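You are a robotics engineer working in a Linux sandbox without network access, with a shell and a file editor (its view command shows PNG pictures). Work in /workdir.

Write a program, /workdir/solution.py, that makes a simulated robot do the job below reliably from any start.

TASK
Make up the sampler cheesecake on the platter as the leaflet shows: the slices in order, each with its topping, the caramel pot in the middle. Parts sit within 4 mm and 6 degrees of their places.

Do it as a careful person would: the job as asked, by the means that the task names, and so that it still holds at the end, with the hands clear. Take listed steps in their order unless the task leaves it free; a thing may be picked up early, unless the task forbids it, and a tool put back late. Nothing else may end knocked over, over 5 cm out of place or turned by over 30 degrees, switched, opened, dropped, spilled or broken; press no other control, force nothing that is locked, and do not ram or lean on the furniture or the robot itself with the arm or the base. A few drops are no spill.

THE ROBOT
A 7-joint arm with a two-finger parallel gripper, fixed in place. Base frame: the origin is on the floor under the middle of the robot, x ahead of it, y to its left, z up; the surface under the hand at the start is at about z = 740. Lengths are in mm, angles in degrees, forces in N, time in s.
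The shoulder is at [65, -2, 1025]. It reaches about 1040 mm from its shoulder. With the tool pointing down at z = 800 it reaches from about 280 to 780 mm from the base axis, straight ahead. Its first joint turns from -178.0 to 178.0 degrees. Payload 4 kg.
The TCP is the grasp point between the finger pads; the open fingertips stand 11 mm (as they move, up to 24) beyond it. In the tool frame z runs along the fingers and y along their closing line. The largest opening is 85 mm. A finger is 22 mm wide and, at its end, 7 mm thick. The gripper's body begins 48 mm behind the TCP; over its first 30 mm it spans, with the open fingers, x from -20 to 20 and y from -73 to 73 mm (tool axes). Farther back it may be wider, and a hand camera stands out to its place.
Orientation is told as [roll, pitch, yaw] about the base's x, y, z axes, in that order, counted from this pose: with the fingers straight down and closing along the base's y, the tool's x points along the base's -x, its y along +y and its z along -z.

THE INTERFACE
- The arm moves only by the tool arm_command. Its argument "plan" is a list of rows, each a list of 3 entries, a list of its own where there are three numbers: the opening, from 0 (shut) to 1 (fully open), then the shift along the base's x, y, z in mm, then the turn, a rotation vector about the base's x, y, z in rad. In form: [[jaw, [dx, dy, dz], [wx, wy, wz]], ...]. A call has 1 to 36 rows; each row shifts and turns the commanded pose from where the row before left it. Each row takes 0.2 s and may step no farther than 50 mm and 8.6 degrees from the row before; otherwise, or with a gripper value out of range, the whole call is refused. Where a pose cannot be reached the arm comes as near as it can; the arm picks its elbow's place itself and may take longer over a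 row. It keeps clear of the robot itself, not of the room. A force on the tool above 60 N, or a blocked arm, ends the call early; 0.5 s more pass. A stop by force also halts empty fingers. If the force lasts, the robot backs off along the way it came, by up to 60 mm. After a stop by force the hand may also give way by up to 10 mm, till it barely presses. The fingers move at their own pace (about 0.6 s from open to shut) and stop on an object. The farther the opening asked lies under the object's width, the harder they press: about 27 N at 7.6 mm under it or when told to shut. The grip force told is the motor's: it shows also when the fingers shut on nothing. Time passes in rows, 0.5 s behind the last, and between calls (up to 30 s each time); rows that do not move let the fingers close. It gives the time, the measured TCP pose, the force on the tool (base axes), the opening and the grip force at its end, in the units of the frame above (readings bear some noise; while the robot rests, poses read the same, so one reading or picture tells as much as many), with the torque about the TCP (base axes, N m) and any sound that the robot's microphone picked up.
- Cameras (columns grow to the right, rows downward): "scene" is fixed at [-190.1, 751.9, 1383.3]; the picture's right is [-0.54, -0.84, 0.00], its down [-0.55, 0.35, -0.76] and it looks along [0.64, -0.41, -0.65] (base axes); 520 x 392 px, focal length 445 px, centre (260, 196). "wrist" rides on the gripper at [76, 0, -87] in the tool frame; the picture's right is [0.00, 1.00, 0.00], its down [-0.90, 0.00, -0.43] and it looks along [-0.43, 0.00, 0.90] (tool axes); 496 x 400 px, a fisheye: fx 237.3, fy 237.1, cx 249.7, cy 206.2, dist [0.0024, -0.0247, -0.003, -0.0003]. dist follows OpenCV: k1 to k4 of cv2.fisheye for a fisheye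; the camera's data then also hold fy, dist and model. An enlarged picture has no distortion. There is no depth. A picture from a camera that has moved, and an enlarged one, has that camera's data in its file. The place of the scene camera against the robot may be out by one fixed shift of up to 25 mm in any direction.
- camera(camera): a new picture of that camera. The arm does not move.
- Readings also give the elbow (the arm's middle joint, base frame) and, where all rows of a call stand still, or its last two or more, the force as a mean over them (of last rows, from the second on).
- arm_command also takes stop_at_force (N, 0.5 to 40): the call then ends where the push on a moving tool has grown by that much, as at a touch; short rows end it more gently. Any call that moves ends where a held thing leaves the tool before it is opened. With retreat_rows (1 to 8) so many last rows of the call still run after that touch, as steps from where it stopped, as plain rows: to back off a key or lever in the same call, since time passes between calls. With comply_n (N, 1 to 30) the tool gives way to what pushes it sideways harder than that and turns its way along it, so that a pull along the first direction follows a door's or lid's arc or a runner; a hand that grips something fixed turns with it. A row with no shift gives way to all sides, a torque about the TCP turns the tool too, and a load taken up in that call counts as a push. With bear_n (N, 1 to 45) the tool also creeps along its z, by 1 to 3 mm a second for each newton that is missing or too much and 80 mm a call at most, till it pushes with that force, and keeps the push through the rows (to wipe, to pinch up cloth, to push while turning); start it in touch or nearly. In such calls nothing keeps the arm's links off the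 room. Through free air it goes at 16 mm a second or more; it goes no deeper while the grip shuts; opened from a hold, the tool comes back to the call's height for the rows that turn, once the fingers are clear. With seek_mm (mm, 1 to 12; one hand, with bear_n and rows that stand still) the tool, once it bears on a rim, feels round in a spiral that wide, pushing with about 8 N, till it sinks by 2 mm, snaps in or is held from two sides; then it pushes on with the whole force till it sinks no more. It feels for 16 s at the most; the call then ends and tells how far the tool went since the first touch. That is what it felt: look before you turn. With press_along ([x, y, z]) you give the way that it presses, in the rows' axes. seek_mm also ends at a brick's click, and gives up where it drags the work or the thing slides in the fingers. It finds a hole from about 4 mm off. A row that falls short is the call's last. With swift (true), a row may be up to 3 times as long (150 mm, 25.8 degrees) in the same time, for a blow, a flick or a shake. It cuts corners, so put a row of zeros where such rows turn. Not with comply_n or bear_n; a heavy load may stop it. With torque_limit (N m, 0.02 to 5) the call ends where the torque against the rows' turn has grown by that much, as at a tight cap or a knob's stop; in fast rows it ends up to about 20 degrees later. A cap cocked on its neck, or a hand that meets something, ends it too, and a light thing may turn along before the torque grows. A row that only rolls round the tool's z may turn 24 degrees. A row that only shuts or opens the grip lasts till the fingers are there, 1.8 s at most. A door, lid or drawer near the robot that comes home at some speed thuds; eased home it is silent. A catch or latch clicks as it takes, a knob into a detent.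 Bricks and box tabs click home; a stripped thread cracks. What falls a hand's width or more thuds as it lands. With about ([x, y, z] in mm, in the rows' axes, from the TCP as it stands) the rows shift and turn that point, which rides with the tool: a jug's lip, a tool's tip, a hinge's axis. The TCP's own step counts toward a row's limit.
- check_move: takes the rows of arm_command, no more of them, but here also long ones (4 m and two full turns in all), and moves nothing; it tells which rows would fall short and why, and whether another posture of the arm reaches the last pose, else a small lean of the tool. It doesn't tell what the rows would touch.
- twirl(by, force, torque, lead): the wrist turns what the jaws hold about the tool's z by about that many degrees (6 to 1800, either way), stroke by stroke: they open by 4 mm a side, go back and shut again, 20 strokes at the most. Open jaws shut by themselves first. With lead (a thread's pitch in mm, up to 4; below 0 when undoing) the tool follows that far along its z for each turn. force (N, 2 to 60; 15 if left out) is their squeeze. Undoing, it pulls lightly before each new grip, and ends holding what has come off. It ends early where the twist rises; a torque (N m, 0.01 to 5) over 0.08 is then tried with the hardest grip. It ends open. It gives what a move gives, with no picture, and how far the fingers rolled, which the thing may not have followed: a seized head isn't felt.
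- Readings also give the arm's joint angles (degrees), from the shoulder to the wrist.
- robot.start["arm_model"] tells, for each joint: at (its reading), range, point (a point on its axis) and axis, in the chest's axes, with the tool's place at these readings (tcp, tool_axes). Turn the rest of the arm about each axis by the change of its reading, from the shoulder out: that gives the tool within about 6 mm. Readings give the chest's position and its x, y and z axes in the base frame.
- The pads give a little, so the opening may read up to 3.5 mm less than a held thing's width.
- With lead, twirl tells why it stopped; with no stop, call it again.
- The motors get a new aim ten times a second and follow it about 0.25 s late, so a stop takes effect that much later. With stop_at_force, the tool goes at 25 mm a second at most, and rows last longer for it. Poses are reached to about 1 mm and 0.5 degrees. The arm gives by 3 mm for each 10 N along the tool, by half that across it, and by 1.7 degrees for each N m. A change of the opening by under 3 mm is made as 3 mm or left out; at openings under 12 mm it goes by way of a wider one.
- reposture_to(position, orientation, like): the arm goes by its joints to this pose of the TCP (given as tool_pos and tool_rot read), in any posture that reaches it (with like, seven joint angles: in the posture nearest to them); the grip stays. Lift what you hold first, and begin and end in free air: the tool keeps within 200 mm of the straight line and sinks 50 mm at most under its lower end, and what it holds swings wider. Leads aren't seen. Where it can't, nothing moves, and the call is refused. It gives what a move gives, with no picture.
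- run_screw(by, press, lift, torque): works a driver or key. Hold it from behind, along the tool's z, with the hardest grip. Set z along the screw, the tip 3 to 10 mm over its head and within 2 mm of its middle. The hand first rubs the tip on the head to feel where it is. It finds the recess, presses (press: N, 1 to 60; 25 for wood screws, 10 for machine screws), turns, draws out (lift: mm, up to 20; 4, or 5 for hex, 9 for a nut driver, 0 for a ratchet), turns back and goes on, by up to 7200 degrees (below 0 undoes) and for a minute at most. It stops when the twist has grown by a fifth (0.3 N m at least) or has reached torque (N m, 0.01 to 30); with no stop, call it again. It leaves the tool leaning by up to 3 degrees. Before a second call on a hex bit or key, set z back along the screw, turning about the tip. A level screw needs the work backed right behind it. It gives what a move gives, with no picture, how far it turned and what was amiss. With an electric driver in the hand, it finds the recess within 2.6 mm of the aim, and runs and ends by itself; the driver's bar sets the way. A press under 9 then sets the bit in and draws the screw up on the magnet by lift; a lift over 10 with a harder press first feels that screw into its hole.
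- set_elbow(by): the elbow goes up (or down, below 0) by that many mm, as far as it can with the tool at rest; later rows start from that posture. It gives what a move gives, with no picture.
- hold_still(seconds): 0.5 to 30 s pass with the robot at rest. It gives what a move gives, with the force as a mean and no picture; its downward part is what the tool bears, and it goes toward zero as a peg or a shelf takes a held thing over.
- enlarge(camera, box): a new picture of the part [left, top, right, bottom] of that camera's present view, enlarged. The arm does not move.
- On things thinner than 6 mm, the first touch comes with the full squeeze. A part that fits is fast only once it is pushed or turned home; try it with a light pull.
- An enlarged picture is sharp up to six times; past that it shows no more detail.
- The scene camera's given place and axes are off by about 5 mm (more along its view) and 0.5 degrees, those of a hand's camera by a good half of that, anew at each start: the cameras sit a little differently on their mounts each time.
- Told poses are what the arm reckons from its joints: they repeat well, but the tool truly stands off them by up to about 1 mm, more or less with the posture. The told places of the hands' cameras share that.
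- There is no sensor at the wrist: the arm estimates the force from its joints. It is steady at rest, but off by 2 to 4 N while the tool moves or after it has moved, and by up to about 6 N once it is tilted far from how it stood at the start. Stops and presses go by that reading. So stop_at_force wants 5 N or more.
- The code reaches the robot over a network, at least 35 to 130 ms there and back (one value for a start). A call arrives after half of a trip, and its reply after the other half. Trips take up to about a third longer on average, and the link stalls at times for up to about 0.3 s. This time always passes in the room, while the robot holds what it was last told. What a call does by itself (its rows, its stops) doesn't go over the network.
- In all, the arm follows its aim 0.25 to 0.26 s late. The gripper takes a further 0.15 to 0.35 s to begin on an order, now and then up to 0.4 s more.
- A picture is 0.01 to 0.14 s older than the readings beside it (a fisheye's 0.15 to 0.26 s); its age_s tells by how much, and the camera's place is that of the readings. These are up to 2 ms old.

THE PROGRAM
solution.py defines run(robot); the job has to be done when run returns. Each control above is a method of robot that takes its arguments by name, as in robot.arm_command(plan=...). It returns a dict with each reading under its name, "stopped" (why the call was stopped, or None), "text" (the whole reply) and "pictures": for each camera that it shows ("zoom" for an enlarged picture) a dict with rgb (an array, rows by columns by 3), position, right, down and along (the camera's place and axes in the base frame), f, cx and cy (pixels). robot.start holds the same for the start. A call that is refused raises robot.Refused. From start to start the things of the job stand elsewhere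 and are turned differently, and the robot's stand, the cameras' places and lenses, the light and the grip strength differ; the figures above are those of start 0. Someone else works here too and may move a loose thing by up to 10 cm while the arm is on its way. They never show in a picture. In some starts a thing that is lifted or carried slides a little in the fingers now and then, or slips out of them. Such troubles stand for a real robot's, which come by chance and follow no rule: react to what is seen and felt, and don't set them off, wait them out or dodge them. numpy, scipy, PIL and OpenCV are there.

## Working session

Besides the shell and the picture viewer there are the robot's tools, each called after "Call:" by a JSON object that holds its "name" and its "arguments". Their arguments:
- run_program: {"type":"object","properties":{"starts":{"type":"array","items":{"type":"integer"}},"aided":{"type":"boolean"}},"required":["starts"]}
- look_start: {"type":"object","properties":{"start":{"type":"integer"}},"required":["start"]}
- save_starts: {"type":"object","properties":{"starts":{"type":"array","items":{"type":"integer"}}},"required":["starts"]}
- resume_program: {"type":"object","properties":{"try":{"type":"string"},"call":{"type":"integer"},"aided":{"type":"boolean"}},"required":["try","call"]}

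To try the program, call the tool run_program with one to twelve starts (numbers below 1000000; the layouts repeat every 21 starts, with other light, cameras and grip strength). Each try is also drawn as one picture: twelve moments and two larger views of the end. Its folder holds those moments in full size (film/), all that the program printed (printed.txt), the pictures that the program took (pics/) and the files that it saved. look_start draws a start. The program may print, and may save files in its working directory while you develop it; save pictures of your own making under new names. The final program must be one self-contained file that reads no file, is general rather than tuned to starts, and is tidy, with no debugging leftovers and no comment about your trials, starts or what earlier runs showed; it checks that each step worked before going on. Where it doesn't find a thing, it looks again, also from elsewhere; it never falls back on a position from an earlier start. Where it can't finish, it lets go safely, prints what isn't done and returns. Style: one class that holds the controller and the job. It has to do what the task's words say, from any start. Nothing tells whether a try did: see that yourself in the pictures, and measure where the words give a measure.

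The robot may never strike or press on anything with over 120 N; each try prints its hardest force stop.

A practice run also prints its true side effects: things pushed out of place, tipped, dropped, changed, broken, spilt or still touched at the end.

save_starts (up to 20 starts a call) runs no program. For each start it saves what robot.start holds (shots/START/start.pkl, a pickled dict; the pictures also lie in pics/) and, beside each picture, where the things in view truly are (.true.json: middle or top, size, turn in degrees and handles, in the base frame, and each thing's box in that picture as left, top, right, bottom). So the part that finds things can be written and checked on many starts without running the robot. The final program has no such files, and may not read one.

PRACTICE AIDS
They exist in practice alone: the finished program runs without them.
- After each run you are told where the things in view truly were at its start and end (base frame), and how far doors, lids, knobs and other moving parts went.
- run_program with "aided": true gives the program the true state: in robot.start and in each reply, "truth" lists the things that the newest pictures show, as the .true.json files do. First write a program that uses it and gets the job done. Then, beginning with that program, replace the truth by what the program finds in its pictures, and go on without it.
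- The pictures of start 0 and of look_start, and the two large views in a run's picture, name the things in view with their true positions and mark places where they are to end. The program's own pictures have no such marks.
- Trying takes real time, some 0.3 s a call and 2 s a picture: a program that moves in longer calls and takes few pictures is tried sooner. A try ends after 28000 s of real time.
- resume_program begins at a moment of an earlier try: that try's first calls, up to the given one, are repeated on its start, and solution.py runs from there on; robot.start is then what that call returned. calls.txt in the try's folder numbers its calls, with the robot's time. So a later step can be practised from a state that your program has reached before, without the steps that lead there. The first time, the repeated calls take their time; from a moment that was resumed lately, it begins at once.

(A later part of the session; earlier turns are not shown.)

```bash
cd /workdir && ls && wc -l src/*.py && cat src/a_geo.py src/b_vis.py
```

```text
cal0.npy
cal0b.npy
col1.py
collect1.py
cols.pkl
data.py
dev.py
edit.py
ev.py
geo1.py
geo2.py
geo3.py
geo4.py
geo5.py
lay.py
mk.sh
montage.py
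mos.py
mounts.pkl
pics
probe_base.py
probe_base2.py
probe_head.py
probe_tail.py
runs
shots
show2.py
show3.py
show4.py
showlog.py
solution.py
src
src_bak1
start0
t1.py
t10.py
t11.py
t12.py
t13.py
t14.py
t15.py
t16.py
t17.py
t18.py
t19.py
t2.py
t20.py
t21.py
t22.py
t23.py
t24.py
t25.py
t26.py
t27.py
t28.py
t3.py
t4.py
t5.py
t6.py
t7.py
t8.py
t9.py
tr.py
v
  185 src/a_geo.py
  178 src/b_vis.py
  299 src/c_map.py
  114 src/d_plan.py
  605 src/e_job.py
   66 src/z_dev.py
 1447 total
"""Make up the sampler cheesecake: find the parts with the hand camera and set them on the platter.

Lengths are in mm, angles in degrees. A thing is a namespace with a kind, a flavour and a pose (pos, rot),
whose origin is the middle of its foot; a slice's x axis runs from its narrow end to its round end.
"""
from contextlib import suppress
from functools import lru_cache
from itertools import chain, combinations, islice, product
from types import SimpleNamespace

import cv2
import numpy as np
from scipy import ndimage
from scipy.spatial.transform import Rotation

# The leaflet: flavours counter-clockwise (twice round), and the toppings in the order in which they go on.
FLAVOURS = ("strawberry", "lemon", "chocolate", "blackberry")
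TOPPINGS = {"chocolate": "truffle", "strawberry": "strawberry", "blackberry": "blackberry", "lemon": "meringue"}

TABLE_Z = 740.0
BOARD_HEIGHT = 10.0
PLATTER_RADIUS, RIM_RADIUS, RIM_HEIGHT, FLOOR_HEIGHT = 96.0, 84.0, 17.0, 12.0
SLICE_MIDDLE = 55.0                     # from the cake's centre to a slice's origin
SLICE_HEIGHT, CRUST_HEIGHT = 34.5, 8.0
RING_SEAT = np.array([5.0, 0.0, 35.8])  # where the topping stands in a slice's cream ring
RING_RADIUS, RING_TUBE, RING_HEIGHT = 14.0, 3.0, 38.3
POT_WALL, CARAMEL_HEIGHT = 3.0, 42.5
PROFILES = {                            # (height, radius) of the round things
    "platter": ((0, 88), (RIM_HEIGHT, PLATTER_RADIUS)),
    "pot": ((0, 26), (4, 27.5), (27, 27.5), (50, 27.5)),
    "truffle": ((0, 8), (3, 10.1), (11, 10.5), (16.3, 9.1), (20, 5.2), (21.3, 0.5)),
    "blackberry": ((0, 7.5), (3, 10), (11, 10.5), (16, 9.5), (20, 7), (23, 3)),
    "strawberry": ((0, 8), (3, 10.1), (11, 10.5), (19, 8.3), (25, 4.5), (27, 0.5)),
    "meringue": ((0, 9), (3, 10.5), (11, 10.4), (15, 9), (19, 6), (26, 0.5)),
}

UP = np.array([0.0, 0.0, 1.0])
TOOL_DOWN = np.diag([-1.0, 1.0, -1.0])
SHOULDER = np.array([60.0, 0.0, 1025.0])
UPPER_ARM, FOREARM, WRIST_TO_TCP = 420.8, 314.4, 309.5
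FULL_OPENING = 85.0
CAMERA_PLACE = np.array([76.0, 0.0, -87.0])
CAMERA_AXES = np.array([[0, 1, 0], [-0.9018, 0, -0.4322], [-0.4322, 0, 0.9018]])


# ---------------------------------------------------------------- geometry

def unit(v):
    return v / np.maximum(np.linalg.norm(v, axis=-1, keepdims=True), 1e-9)


def turn(axis, degrees):
    return Rotation.from_rotvec(np.radians(degrees) * unit(np.asarray(axis, float))).as_matrix()


def heading(degrees):
    return np.array([np.cos(np.radians(degrees)), np.sin(np.radians(degrees)), 0.0])


def bearing(v):
    return np.degrees(np.arctan2(v[1], v[0]))


def wrap(degrees, period=360.0):
    return (degrees + period / 2) % period - period / 2


def angle_between(a, b):
    return np.degrees(np.arccos(np.clip(unit(a) @ unit(b), -1, 1)))


def swing(a, b):
    """The least rotation that takes direction a to direction b."""
    return turn(np.cross(a, b), angle_between(a, b))


def level_distance(a, b):
    return np.linalg.norm((a - b)[..., :2], axis=-1)


def circle(radius, height, count):
    a = np.linspace(0, 2 * np.pi, count, endpoint=False)
    return np.c_[radius * np.cos(a), radius * np.sin(a), np.full(count, height)]


def make_thing(kind, flavour, pos, rot=np.eye(3)):
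    return SimpleNamespace(kind=kind, flavour=flavour, pos=np.array(pos, float), rot=np.array(rot, float))


def posed(thing, pos, rot):
    return make_thing(thing.kind, thing.flavour, pos, rot)


def placed(thing, points):
    """Points of a thing's own frame, in the frame that it stands in."""
    return points @ thing.rot.T + thing.pos


def tilt(thing):
    return angle_between(thing.rot[:, 2], UP)


def is_topping(thing):
    return thing.kind in TOPPINGS.values()


def alike(a, b):
    return (a.kind, a.flavour) == (b.kind, b.flavour)


def name(thing):
    return thing.kind if is_topping(thing) or not thing.flavour else f"{thing.flavour} {thing.kind}"


@lru_cache
def slice_plan():
    """The corners of a slice's foot, counter-clockwise."""
    arc = [80 * heading(a) for a in np.linspace(-21.25, 21.25, 7)]
    return np.array([[30, -10.6, 0], *arc, [30, 10.6, 0]]) - [SLICE_MIDDLE, 0, 0]


@lru_cache
def mesh(kind):
    """Points on a thing's surface, dense enough to stand for it when clearances are checked."""
    if kind == "slice":
        plan = slice_plan()
        rim = np.vstack([np.linspace(a, b, int(np.linalg.norm(b - a) / 5) + 1, endpoint=False)
                         for a, b in zip(plan, np.roll(plan, -1, 0))])
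        walls = [rim + z * UP for z in np.linspace(0, SLICE_HEIGHT, 5)]
        ring = circle(RING_RADIUS + 1, RING_HEIGHT + RING_TUBE, 16) + RING_SEAT * [1, 1, 0]
        return np.vstack([*walls, ring, 0.8 * rim[::2] + SLICE_HEIGHT * UP])
    return np.vstack([circle(r, z, 72 if r > 50 else 24) for z, r in PROFILES[kind]])


def middle(thing):
    points = mesh(thing.kind)
    return placed(thing, (points.min(0) + points.max(0)) / 2)


def lowest(thing):
    return placed(thing, mesh(thing.kind))[:, 2].min()


def radius(thing):
    return np.linalg.norm(placed(thing, mesh(thing.kind)) - middle(thing), axis=1).max()


def fingertip(opening):
    """How far the fingertips stand beyond the TCP; they swing on a four-bar link."""
    return np.sqrt(57.5 ** 2 - (opening / 2 - 5.5) ** 2) - 33


def hand_boxes(opening):
    """Boxes (low corner, high corner) in the tool frame that enclose pads, links, body, camera and wrist."""
    tip, half = fingertip(opening), opening / 2
    finger = np.array([[[-11, half, tip - 38], [11, half + 7, tip]],
                       [[-8, half, tip - 38], [8, half + 14, tip - 9]],
                       [[-14, half, tip - 60], [14, half + 22, tip - 36]],
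                       [[-20, half - 3, -78], [20, max(half + 32, 64), tip - 54]]])
    other = np.sort(finger * [1, -1, 1], axis=1)
    rest = [[[-20, -45, -78], [20, 45, -48]],
            [[-48, -48, -360], [48, 48, -78]],
            [[40, -48, -150], [100, 48, -78]]]
    return np.concatenate([finger, other, rest])


def box_corners(boxes):
    return np.stack([boxes[:, [i, j, k], [0, 1, 2]] for i, j, k in product((0, 1), repeat=3)], axis=1)


def within_reach(pos, rot, slack=0.0):
    """Whether the arm, with its elbow up, holds this tool pose with some room (less the slack) left in every joint."""
    x, _, z = rot.T
    arm = pos - WRIST_TO_TCP * z - SHOULDER
    span, out = np.linalg.norm(arm), np.hypot(*arm[:2])
    if not 290 - 5 * slack < span < 724 + slack or out < 130 - 2 * slack:
        return False
    side = unit(np.cross(arm, UP))
    bend = np.degrees(np.arccos((FOREARM ** 2 + span ** 2 - UPPER_ARM ** 2) / (2 * FOREARM * span)))
    forearm = turn(side, -bend) @ unit(arm)
    flex = np.cross(z, forearm)
    roll = angle_between(np.cross(flex, z), x)
    return 12 - slack < angle_between(forearm, z) < 112 + slack and angle_between(flex, side) < 100 + 2 * slack \
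        and roll < 158 + slack


# ---------------------------------------------------------------- pictures

def make_view(picture, eye, white):
    """A picture as log colours relative to white, with its camera and a mask of the pixels that can be used."""
    log = np.log(cv2.GaussianBlur(picture["rgb"].astype(np.float32), (0, 0), 0.9) + 4) - np.float32(white)
    centre = np.array([picture["cx"], picture["cy"]]) - 0.5
    rows, columns = np.indices(log.shape[:2])
    clear = np.hypot(columns - centre[0], rows - centre[1]) < 1.6 * picture["f"]
    return SimpleNamespace(log=log, colours=colour_masks(cv2.GaussianBlur(log, (0, 0), 1)), clear=np.uint8(clear),
                           f=picture["f"], centre=centre, eye=np.array(eye, float),
                           axes=np.array([picture["right"], picture["down"], picture["along"]], float))


def changed(record, **values):
    return SimpleNamespace(**{**vars(record), **values})


def mounted(view, mount):
    """The view with its camera corrected by the shift and turn of its mount."""
    return changed(view, eye=view.eye + mount[:3] @ view.axes,
                   axes=Rotation.from_rotvec(mount[3:]).as_matrix().T @ view.axes)


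def project(view, points):
    local = (points - view.eye) @ view.axes.T
    return local[..., :2] / np.maximum(local[..., 2:], 1.0) * view.f + view.centre


def sample(view, points, image=None):
    """The picture's values where these points (an array of rows and columns of them) show."""
    at = np.clip(project(view, points), -9, 9999).astype(np.float32)
    if image is None:
        return cv2.remap(view.log, at, None, cv2.INTER_LINEAR, borderMode=cv2.BORDER_REPLICATE)
    return cv2.remap(image, at, None, cv2.INTER_NEAREST)


def blank_out(view, points, margin=1.0):
    """Mark the convex body round these points as hiding what lies behind it."""
    depth = (points - view.eye) @ view.axes[2]
    if depth.min() > 5:
        hull = cv2.convexHull(np.clip(project(view, points), -9999, 9999).round().astype(np.int32))
        cv2.fillConvexPoly(view.clear, hull, 0)
        cv2.polylines(view.clear, [hull], True, 0, int(min(2 * margin * view.f / depth.mean(), 99)) + 1)


def hidden_by(view, others, target):
    """The view without what the other things may hide of the target: their parts in front of it or above it."""
    view = changed(view, clear=view.clear.copy())
    centre, top = middle(target), placed(target, mesh(target.kind))[:, 2].max()
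    for other in others:
        points = placed(other, mesh(other.kind))
        in_front = (level_distance(points, view.eye) < level_distance(centre, view.eye)) & (points[:, 2] > centre[2])
        points = points[in_front | (points[:, 2] > top + 3)]
        if len(points) > 2:
            blank_out(view, points)
    return view


# ---------------------------------------------------------------- fitting shapes to edges

def slice_edges(eye):
    """Points and tangents of the edges of a slice that show from eye, in the slice's frame."""
    plan = slice_plan()
    ahead = np.roll(plan, -1, 0)
    along = unit(ahead - plan)
    facing = np.sum(np.cross(along, UP) * unit(eye - plan - 17 * UP), axis=1)
    above = eye[2] > SLICE_HEIGHT
    parts = []
    for a, b, tangent, front in zip(plan, ahead, along, facing):
        count = int(np.linalg.norm(b - a) / 3)
        line = a + (np.arange(count)[:, None] + 0.5) / count * (b - a)
        for z, shows in ((SLICE_HEIGHT, above or front > 0), (CRUST_HEIGHT, front > 0.3),
                         (0, front > 0.1 or not above)):
            if shows:
                parts.append((line + z * UP, np.tile(tangent, (count, 1))))
    for corner in plan[facing * np.roll(facing, 1) < 0]:
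        if abs(unit(eye - corner)[2]) < 0.95:
            parts.append((corner + np.linspace(4, 31, 8)[:, None] * UP, np.tile(UP, (8, 1))))
    points, tangents = map(np.vstack, zip(*parts))
    if not above:
        return points, tangents
    ray = unit(eye - points)
    at_ring = points + ray * ((RING_HEIGHT - points[:, 2]) / ray[:, 2])[:, None]
    shows = level_distance(at_ring, RING_SEAT) > RING_RADIUS + RING_TUBE + 1
    spokes = circle(1, 0, 24)
    ring, tangent = RING_SEAT * [1, 1, 0] + RING_HEIGHT * UP + RING_RADIUS * spokes, np.cross(UP, spokes)
    tube = RING_TUBE * unit(np.cross(tangent, eye - ring))
    return np.vstack([points[shows], ring + tube, ring - tube]), np.vstack([tangents[shows], tangent, tangent])


def silhouette(kind, eye, count=48):
    """Points and tangents along the outline of a convex thing as seen from eye, in the thing's frame."""
    points = mesh(kind)
    look = unit(points.mean(0) - eye)
    across = unit(np.cross(look, [0.6, 0.8, 0.01]))
    local = (points - eye) @ np.array([across, np.cross(look, across), look]).T
    flat = (local[:, :2] / local[:, 2:] * 1000).astype(np.float32)
    order = cv2.convexHull(flat, returnPoints=False)[:, 0]
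    order = np.r_[order, order[0]]
    run = np.r_[0, np.cumsum(np.linalg.norm(np.diff(flat[order], axis=0), axis=1))]
    at = np.linspace(0, run[-1], 2 * count, endpoint=False)
    loop = np.stack([np.interp(at, run, c) for c in points[order].T], axis=1)
    return loop[::2], unit(loop[1::2] - np.roll(loop[1::2], 1, 0))


def edges(thing, eye):
    """Points on the edges of a thing that show from eye, and the directions across these edges."""
    local_eye = (eye - thing.pos) @ thing.rot
    if thing.kind == "slice":
        points, tangents = slice_edges(local_eye)
    elif thing.kind == "platter":
        points = np.vstack([circle(r, RIM_HEIGHT, 72) for r in (PLATTER_RADIUS, RIM_RADIUS)])
        tangents = unit(np.cross(UP, points))
    else:
        points, tangents = silhouette(thing.kind, local_eye)
        if thing.kind == "pot" and local_eye[2] > 60:
            height, outer = PROFILES["pot"][-1]
            filling = circle(outer - POT_WALL, CARAMEL_HEIGHT, 48)
            filling = filling[filling[:, :2] @ local_eye[:2] < 0]
            rim = np.vstack([circle(outer, height, 48), circle(outer - POT_WALL, height, 48), filling])
            points, tangents = np.vstack([points, rim]), np.vstack([tangents, unit(np.cross(UP, rim))])
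    return placed(thing, points), unit(np.cross(tangents, points - local_eye)) @ thing.rot.T


def find_edges(view, thing, reach):
    """Search across the thing's edges. Gives the points, normals, offsets to the edges found, and their strength."""
    points, normals = edges(thing, view.eye)
    keep = sample(view, points[None], view.clear)[0] > 0
    points, normals = points[keep], normals[keep]
    if not len(points):
        return points, normals, np.zeros(0), np.zeros(0)
    pixel = np.linalg.norm(points.mean(0) - view.eye) / view.f
    step = max(0.7 * pixel, reach / 12, 0.15)
    count = max(int(round(reach / step)), 2)
    offsets = np.arange(-count - 1, count + 2) * step
    lines = points[:, None] + offsets[:, None] * normals[:, None]
    aside = max(pixel, 0.4) * unit(np.cross(normals, points - view.eye))[:, None]
    colours = sum(sample(view, lines + k * aside) for k in (-1, 0, 1)) / 3
    change = colours[:, 2:] - colours[:, :-2]
    strength = np.linalg.norm(change - 0.6 * change.mean(2, keepdims=True), axis=2)
    offsets = offsets[1:-1]
    best = np.argmax(strength * np.exp(-0.5 * (offsets / reach) ** 2), axis=1)
    rows, inner = np.arange(len(points)), np.clip(best, 1, len(offsets) - 2)
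    before, peak, after = (strength[rows, inner + k] for k in (-1, 0, 1))
    between = np.clip(0.5 * (before - after) / np.minimum(before - 2 * peak + after, -1e-6), -1, 1)
    return points, normals, offsets[inner] + step * between, peak / (peak + 0.04)


def edge_equations(view, thing, reach):
    """Weighted equations for a small shift and turn of the thing about its origin that meets the edges found."""
    points, normals, offsets, strength = find_edges(view, thing, reach)
    pixel = np.linalg.norm(thing.pos - view.eye) / view.f
    weights = np.sqrt(strength / (1 + (offsets / (0.5 * reach)) ** 2)) / max(pixel, 0.3)
    return np.c_[normals, np.cross(points - thing.pos, normals)] * weights[:, None], offsets * weights


def fit(thing, views, reaches, free=(0, 1, 2, 3, 4, 5)):
    """Move a thing onto its edges in the views. Free lists what may change: shifts along and turns about x, y, z."""
    free = list(free)
    damping = np.diag([1.0, 1.0, 1.0, 150.0, 150.0, 150.0])[np.ix_(free, free)]
    for reach in reaches:
        rows, offsets = zip(*(edge_equations(view, thing, reach) for view in views))
        rows, step = np.vstack(rows)[:, free], np.zeros(6)
        step[free] = np.linalg.solve(rows.T @ rows + damping, rows.T @ np.concatenate(offsets))
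        thing = posed(thing, thing.pos + step[:3], Rotation.from_rotvec(step[3:]).as_matrix() @ thing.rot)
    return thing


def agreement(thing, views):
    """The share of a thing's edges that the views bear out: near 0.7 or more where it truly is."""
    scores, roughness = [], 1.1 if thing.kind == "meringue" else 0.6
    for view in views:
        slack = max(roughness, np.linalg.norm(thing.pos - view.eye) / view.f)
        _, _, offsets, strength = find_edges(view, thing, 3 * slack)
        scores.append(strength * np.exp(-0.5 * (offsets / slack) ** 2))
    scores = np.concatenate(scores)
    return scores.sum() / max(len(scores), 15)
```

```bash
cd /workdir && cat src/c_map.py
```

```text
# ---------------------------------------------------------------- finding things

CELL = 2.0
OVERVIEW, SURVEY = (110, 50, 390, 330), (100, 30, 400, 330)  # parts of the hand camera's picture
SURVEY_SHIFTS = (0, 60, -60, 30, -30)    # sideways, so that each new look at the table is from elsewhere
WOOD_TO_WHITE = np.array([-0.41, -0.62, -0.88])
LEAFLET_SLANT = 0.3                     # the least that the leaflet's stand leans back for each mm of height


def colour_masks(log):
    """Which pixels look like what. Mostly tints count, so that shadows and exposure matter little."""
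    red, blue = log[..., 0] - log[..., 1], log[..., 2] - log[..., 1]
    hue, depth = np.degrees(np.arctan2(blue, red)), np.hypot(red, blue)
    masks = {"wood": (abs(red - 0.24) < 0.11) & (abs(blue + 0.32) < 0.14) & (abs(red + blue + 0.07) < 0.085),
             "board": (abs(red + 0.1) < 0.075) & (abs(blue - 0.07) < 0.08),
             "white": (abs(red - 0.04) < 0.075) & (abs(blue + 0.065) < 0.1),
             "cream": (abs(red - 0.075) < 0.075) & (abs(blue + 0.14) < 0.085),
             "strawberry": (hue < 18) & ((hue > -19) & (depth > 0.28) | (hue > -40) & (depth > 0.85)),
             "lemon": (abs(hue + 80) < 12) & (depth > 0.35),
             "chocolate": (abs(hue + 33) < 14) & (abs(depth - 0.5) < 0.3) & (log[..., 1] < -1),
             "blackberry": (abs(hue - 48) < 26) & (depth > 0.2),
             "caramel": (abs(hue + 61) < 7) & (depth > 0.85) | (red < -0.22) & (blue > 0.12)}
    return {name: mask.astype(np.uint8) for name, mask in masks.items()}


def colour_name(thing):
    return "cream" if thing.kind == "meringue" else thing.flavour


def level_grid(centre, half, cell=CELL):
    x, y = np.meshgrid(*(np.arange(c - half, c + half, cell) for c in centre[:2]))
    return np.stack([x, y, np.zeros_like(x)], axis=-1)


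def disc(size):
    return cv2.getStructuringElement(cv2.MORPH_ELLIPSE, (2 * int(size / CELL) + 1,) * 2)


def disc_mean(image, size):
    return cv2.filter2D(image.astype(np.float32), -1, disc(size) / np.float32(disc(size).sum()))


def peaks(score, least, apart):
    """Cells of the highest scores, best first, no two of them nearer than apart."""
    score = score.copy()
    while score.max() > least:
        row, column = np.unravel_index(score.argmax(), score.shape)
        yield row, column
        cv2.circle(score, (int(column), int(row)), int(apart / CELL), 0, -1)


def find_platter(view, around):
    """Where the view best shows a rim of the platter's size that is lighter than its surroundings all round."""
    grid = level_grid(around, 750, 4.0) + (TABLE_Z + RIM_HEIGHT) * UP
    light = sample(view, grid).min(axis=2)
    seen = sample(view, grid, view.clear).astype(bool)
    votes = np.zeros(light.shape)
    for spoke in circle(1, 0, 48):
        inner, outer = (np.round(-spoke[1::-1] * r / 4).astype(int) for r in (89, 104))
        contrast = np.roll(light, inner, (0, 1)) - np.roll(light, outer, (0, 1))
        votes += np.clip(contrast, -0.1, 0.25) * np.roll(seen, inner, (0, 1)) * np.roll(seen, outer, (0, 1))
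    guess = make_thing("platter", None, grid[np.unravel_index(votes.argmax(), votes.shape)] - RIM_HEIGHT * UP)
    return fit(guess, [view], (6, 4, 3, 2), (0, 1))


def calibrate(views, platter):
    """The platter's place and the camera's mount that best suit views of the platter from all round."""
    prior, mount = np.diag([0.01] * 2 + [1 / 3 ** 2] * 3 + [1 / 0.006 ** 2] * 3), np.zeros(6)
    for step, reach in enumerate((3, 3, 3, 2, 1.5, 1, 1)):
        rows, offsets = [], []
        for view in [mounted(view, mount) for view in views]:
            seen = find_platter(view, platter.pos) if step == 0 else platter
            equations, offset = edge_equations(view, seen, reach)
            shifts = equations[:, :3]
            turns = equations[:, 3:] + np.cross(seen.pos - view.eye, shifts)
            rows.append(np.c_[shifts[:, :2], -shifts @ view.axes.T, -turns @ view.axes.T])
            offsets.append(offset + shifts @ (seen.pos - platter.pos))
        rows = np.vstack(rows)
        change = np.linalg.solve(rows.T @ rows + prior, rows.T @ np.concatenate(offsets) - prior @ np.r_[0, 0, mount])
        platter, mount = posed(platter, platter.pos + [*change[:2], 0], platter.rot), mount + change[2:]
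    return platter, mount


def rib_bearing(platter, views):
    """The bearing of one of the ribs of the empty platter: the darkest of the spokes, taken eight at a time."""
    angles = np.arange(0, 360, 0.5)
    spokes = circle(1, 0, len(angles))[:, None] * np.linspace(42, 76, 18)[:, None] + platter.pos + FLOOR_HEIGHT * UP
    darkness = 0
    for view in views:
        light = sample(view, spokes).mean(axis=2)
        dip = ndimage.median_filter(light, (25, 1), mode="wrap") - light
        darkness = darkness + (np.clip(dip, 0, 0.3) * sample(view, spokes, view.clear)).mean(axis=1)
    darkness = ndimage.gaussian_filter1d(darkness.reshape(8, -1).sum(axis=0), 3, mode="wrap")
    return angles[darkness.argmax()]


def cake_spin(platter, slices, views):
    """By how much the slices on the platter stand turned about its centre: first by colour, then by their edges."""
    def spun(thing, spin):
        return posed(thing, platter.pos + turn(UP, spin) @ (thing.pos - platter.pos), turn(UP, spin) @ thing.rot)

    def share(thing):
        return vote(views, placed(thing, 0.9 * slice_plan() + SLICE_HEIGHT * UP)[None], thing.flavour).mean()

    spin = ndimage.gaussian_filter1d([sum(share(spun(t, s)) for t in slices) for s in range(-90, 90)], 2).argmax() - 90
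    slices, rests = [spun(thing, spin) for thing in slices], []
    for thing in slices:
        others = [other for other in slices if other is not thing]
        found = fit(thing, [hidden_by(view, others, thing) for view in views], (3, 2, 1.5, 1), (0, 1, 5))
        rests.append(wrap(bearing(found.pos - platter.pos) - bearing(thing.pos - platter.pos)))
    return spin + np.median(rests)


def vote(views, grid, name):
    """The share of the views that see this colour at each point of the grid. Glare lies straight under a camera."""
    seen, count = 1e-3, 0
    for view in views:
        weight = sample(view, grid, view.clear) * np.where(level_distance(grid, view.eye) < 70, 0.2, 1.0)
        seen, count = seen + weight, count + weight * sample(view, grid, view.colours[name])
    return count / seen


def patches(mask, least_area):
    """The outlines of the large patches of a mask, the largest first."""
    mask = cv2.morphologyEx(mask.astype(np.uint8), cv2.MORPH_OPEN, disc(5))
    outlines = cv2.findContours(mask, cv2.RETR_EXTERNAL, cv2.CHAIN_APPROX_NONE)[0]
    return sorted((o for o in outlines if cv2.contourArea(o) * CELL ** 2 > least_area), key=cv2.contourArea)[::-1]


def filled(shape, outline):
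    return cv2.fillPoly(np.zeros(shape, np.uint8), [np.round(outline).astype(np.int32)], 1) > 0


def longest_line(points, ways):
    """Of the lines across any of these directions, the one with the most points on it: its direction and offset."""
    best = (0,)
    for way in ways:
        along = np.sort(points @ way)
        counts = np.searchsorted(along, along + 2 * CELL) - np.arange(len(along))
        if counts.max() > best[0]:
            best = counts.max(), way, along[counts.argmax()] + CELL
    return best[1:]


def map_table(views, platter):
    """The table as a grid: its heights, the room free of leaflet and cloth, what stands up from it, and the wall."""
    grid = level_grid(platter.pos, 700) + TABLE_Z * UP
    shape = grid.shape[:2]
    off_platter = level_distance(grid, platter.pos) > PLATTER_RADIUS + 8
    height, clutter = np.full(shape, TABLE_Z), [np.zeros((0, 3))]
    for outline in patches((vote(views, grid + BOARD_HEIGHT * UP, "board") > 0.4) & off_platter, 20000):
        board = filled(shape, cv2.boxPoints(cv2.minAreaRect(outline)))
        height[board] += BOARD_HEIGHT
        clutter.append(grid[board & ~ndimage.binary_erosion(board)] + BOARD_HEIGHT * UP)

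    wood = vote(views, grid, "wood") > 0.3
    outline = np.vstack(patches(wood | (height > TABLE_Z), 20000))[:, 0]
    border = grid[outline[:, 1], outline[:, 0]]
    facing = bearing(platter.pos - SHOULDER)
    back, front = longest_line(border, [heading(facing + a) for a in np.arange(-50, 50, 0.25)])
    right = np.cross(back, UP)
    top = (grid @ back > front) & (level_distance(grid, SHOULDER) < 1000)
    for side in (-right, right):
        edge = longest_line(border[(border - platter.pos) @ side > 2 * PLATTER_RADIUS], [side])[1]
        top &= grid @ side < edge

    blocked = ~top | (sum(sample(view, grid, view.clear) for view in views) == 0)
    for outline in patches((vote(views, grid, "white") > 0.5) & ~wood & top & off_platter, 8000):
        blocked |= filled(shape, cv2.convexHull(outline)) & ~wood
        foot = grid[outline[::5, 0, 1], outline[::5, 0, 0]]
        clutter += [foot + z * (UP + LEAFLET_SLANT * back) for z in range(0, 300, 15)]
    rooms = ndimage.label(~blocked)[0]
    free = rooms == np.bincount(rooms[~blocked]).argmax()
    return SimpleNamespace(grid=grid, height=height, room=CELL * ndimage.distance_transform_edt(free),
                           clutter=np.vstack(clutter), right=right, wall=edge)


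def cells(table, points):
    at = np.clip(np.round((points - table.grid[0, 0])[..., :2] / CELL).astype(int), 0, len(table.grid) - 1)
    return at[..., 1], at[..., 0]


def candidates(views, table, kinds, height, size):
    """Things of these kinds and flavours where the views see patches of their colours; the clearest first."""
    found = []
    for kind, flavour in kinds:
        share = vote(views, table.grid + height * UP, colour_name(make_thing(kind, flavour, UP)))
        score = (disc_mean(share, size) - disc_mean(share, 2.5 * size)) * (table.room > 5)
        for cell in peaks(score, 0.25 if kind in TOPPINGS.values() else 0.12, 2.2 * size):
            found.append((score[cell], make_thing(kind, flavour, [*table.grid[cell][:2], table.height[cell]])))
    return [thing for _, thing in sorted(found, key=lambda pair: -pair[0])]


def showing(thing, views):
    """The views that show most of a thing."""
    return [view for view in views if sample(view, placed(thing, mesh(thing.kind))[None], view.clear).mean() > 0.5]


def best_fit(guesses, views, reaches, free=range(6), score=agreement):
    return max((fit(guess, views, reaches, free) for guess in guesses), key=lambda thing: score(thing, views))


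def turned(thing, rot):
    """The thing with another rotation, but the same middle."""
    other = posed(thing, thing.pos, rot)
    return posed(thing, thing.pos + middle(thing) - middle(other), rot)


def likeness(thing, views):
    """Agreement, if each view may be a little out of line with the others."""
    return np.mean([agreement(fit(thing, [view], (1.5, 1), (0, 1, 2)), [view]) for view in views])


def find_level_pose(guess, views):
    """Fit a thing of which only the place is roughly known, taking it to stand upright."""
    if guess.kind == "slice":
        spun = [turned(guess, turn(UP, a)) for a in range(0, 360, 30)]
        return best_fit(spun, views, (10, 10, 8, 6, 4, 3, 2), (0, 1, 2, 5))
    reach = 4 if is_topping(guess) else 8
    shifted = [posed(guess, guess.pos + shift, np.eye(3)) for shift in np.vstack([np.zeros(3), circle(reach, 0, 6)])]
    return fit(best_fit(shifted, views, (reach, 0.8 * reach, 3, 2), (0, 1)), views, (3, 2, 1.5), (0, 1, 2))


def spins(thing):
    """A slice turned in steps about its cream ring, which looks the same from all sides."""
    for angle in range(0, 360, 20):
        rot = thing.rot @ turn(UP, angle)
        yield posed(thing, placed(thing, RING_SEAT) - rot @ RING_SEAT, rot)


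def find_large_pose(guess, views):
    """Fit a slice or the pot: level or leaning on an edge first, then a slice that lies on another face."""
    level, reaches = find_level_pose(guess, views), (7, 6, 5, 4, 3, 2, 1.5)
    leans = [np.eye(3)] + [turn(heading(a), 17) for a in range(0, 360, 60)]
    found = best_fit([turned(level, lean @ level.rot) for lean in leans], views, reaches)
    if guess.kind == "slice" and agreement(found, views) < 0.65:
        found = best_fit(spins(found), views, reaches[2:])
    if guess.kind == "slice" and agreement(found, views) < 0.55:
        faces = [swing(down, -UP) for down in (heading(112.5), heading(-112.5), heading(0), heading(180))]
        rests = [turn(UP, a) @ face for a in range(0, 360, 30) for face in faces + [turn(heading(0), 180)]]
        found = best_fit([found] + [turned(guess, rest) for rest in rests], views, (10, 8, *reaches))
    return found


def find_topping_pose(guess, views, support):
    """Fit a topping in whichever way it stands or lies; support(points) tells how high the surface under it is."""
    def score(thing, _):
        points = placed(thing, mesh(thing.kind))
        gap = (points[:, 2] - support(points)).min() + 0.5
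        return likeness(thing, views) - 0.02 * np.clip(abs(gap) - 1, 0, 5) + 0.02 * (tilt(thing) < 12)

    rough = fit(guess, views, (6, 5, 4, 3), (0, 1, 2))
    poses = [turn(heading(a), lean) for lean, count in ((0, 1), (50, 4), (97, 10), (140, 6), (180, 1))
             for a in np.arange(count) * 360 / count]
    return best_fit([turned(rough, rot) for rot in poses], views, (3, 3, 2, 2, 1.5, 1.5), score=score)


def colour_share(thing, views):
    """How much of the thing shows its colour, in the view that shows it best."""
    points = mesh(thing.kind)
    inside = placed(thing, points.mean(axis=0) + 0.6 * (points - points.mean(axis=0)))[None]
    return max(sample(view, inside, view.colours[colour_name(thing)] & view.clear).mean() for view in views)


def find_stray(wanted, centre, views):
    """Where a topping like the wanted one most likely lies on top of the cake."""
    spots = level_grid(centre, RIM_RADIUS, 8.0).reshape(-1, 3) + (centre[2] + FLOOR_HEIGHT + RING_SEAT[2]) * UP
    guesses = [make_thing(wanted.kind, wanted.flavour, spot) for spot in spots]
    guesses = [g for g in guesses if level_distance(g.pos, centre) < RIM_RADIUS and colour_share(g, views) > 0.3]
    return best_fit(guesses, views, (5, 4, 3, 2), (0, 1, 2)) if guesses else None


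def at_rest(thing, levels):
    """The thing as it must stand on a surface at one of these heights, if it is close to that."""
    axis, lean = thing.rot[:, 2], tilt(thing)
    if lean < (30 if is_topping(thing) else 3):
        thing = turned(thing, swing(axis, UP) @ thing.rot)
    elif thing.kind != "slice":
        thing = turned(thing, turn(UP, bearing(axis)) @ turn(heading(90), lean))
    gap = min((level - lowest(thing) for level in levels), key=abs)
    return posed(thing, thing.pos + gap * UP, thing.rot) if abs(gap) < 2 else thing


def find_held_pose(held, view):
    """How a thing appears to sit between the pads, along which it may have slid or turned; all in the tool frame."""
    guesses = [turned(posed(held, held.pos + slide * UP, held.rot), turn(heading(90), angle) @ held.rot)
               for slide, angle in product((0, 5, 10), (0, -12, 12))]
    free = (2,) if is_topping(held) else (0, 2, 4)
    slid = best_fit(guesses, [view], (4, 3, 2, 1.5, 1, 0.7, 0.7), free)
    same = fit(held, [view], (2, 1.5, 1, 0.7, 0.7), free)
    return slid if agreement(slid, [view]) > agreement(same, [view]) + 0.05 else same


def differ(a, b, distance, angle):
    """Whether two poses of a thing are farther apart than this; a round thing's spin doesn't count."""
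    axes = (0, 2) if a.kind == "slice" else (2,)
    return np.linalg.norm(middle(a) - middle(b)) > distance \
        or any(angle_between(a.rot[:, k], b.rot[:, k]) > angle for k in axes)
```

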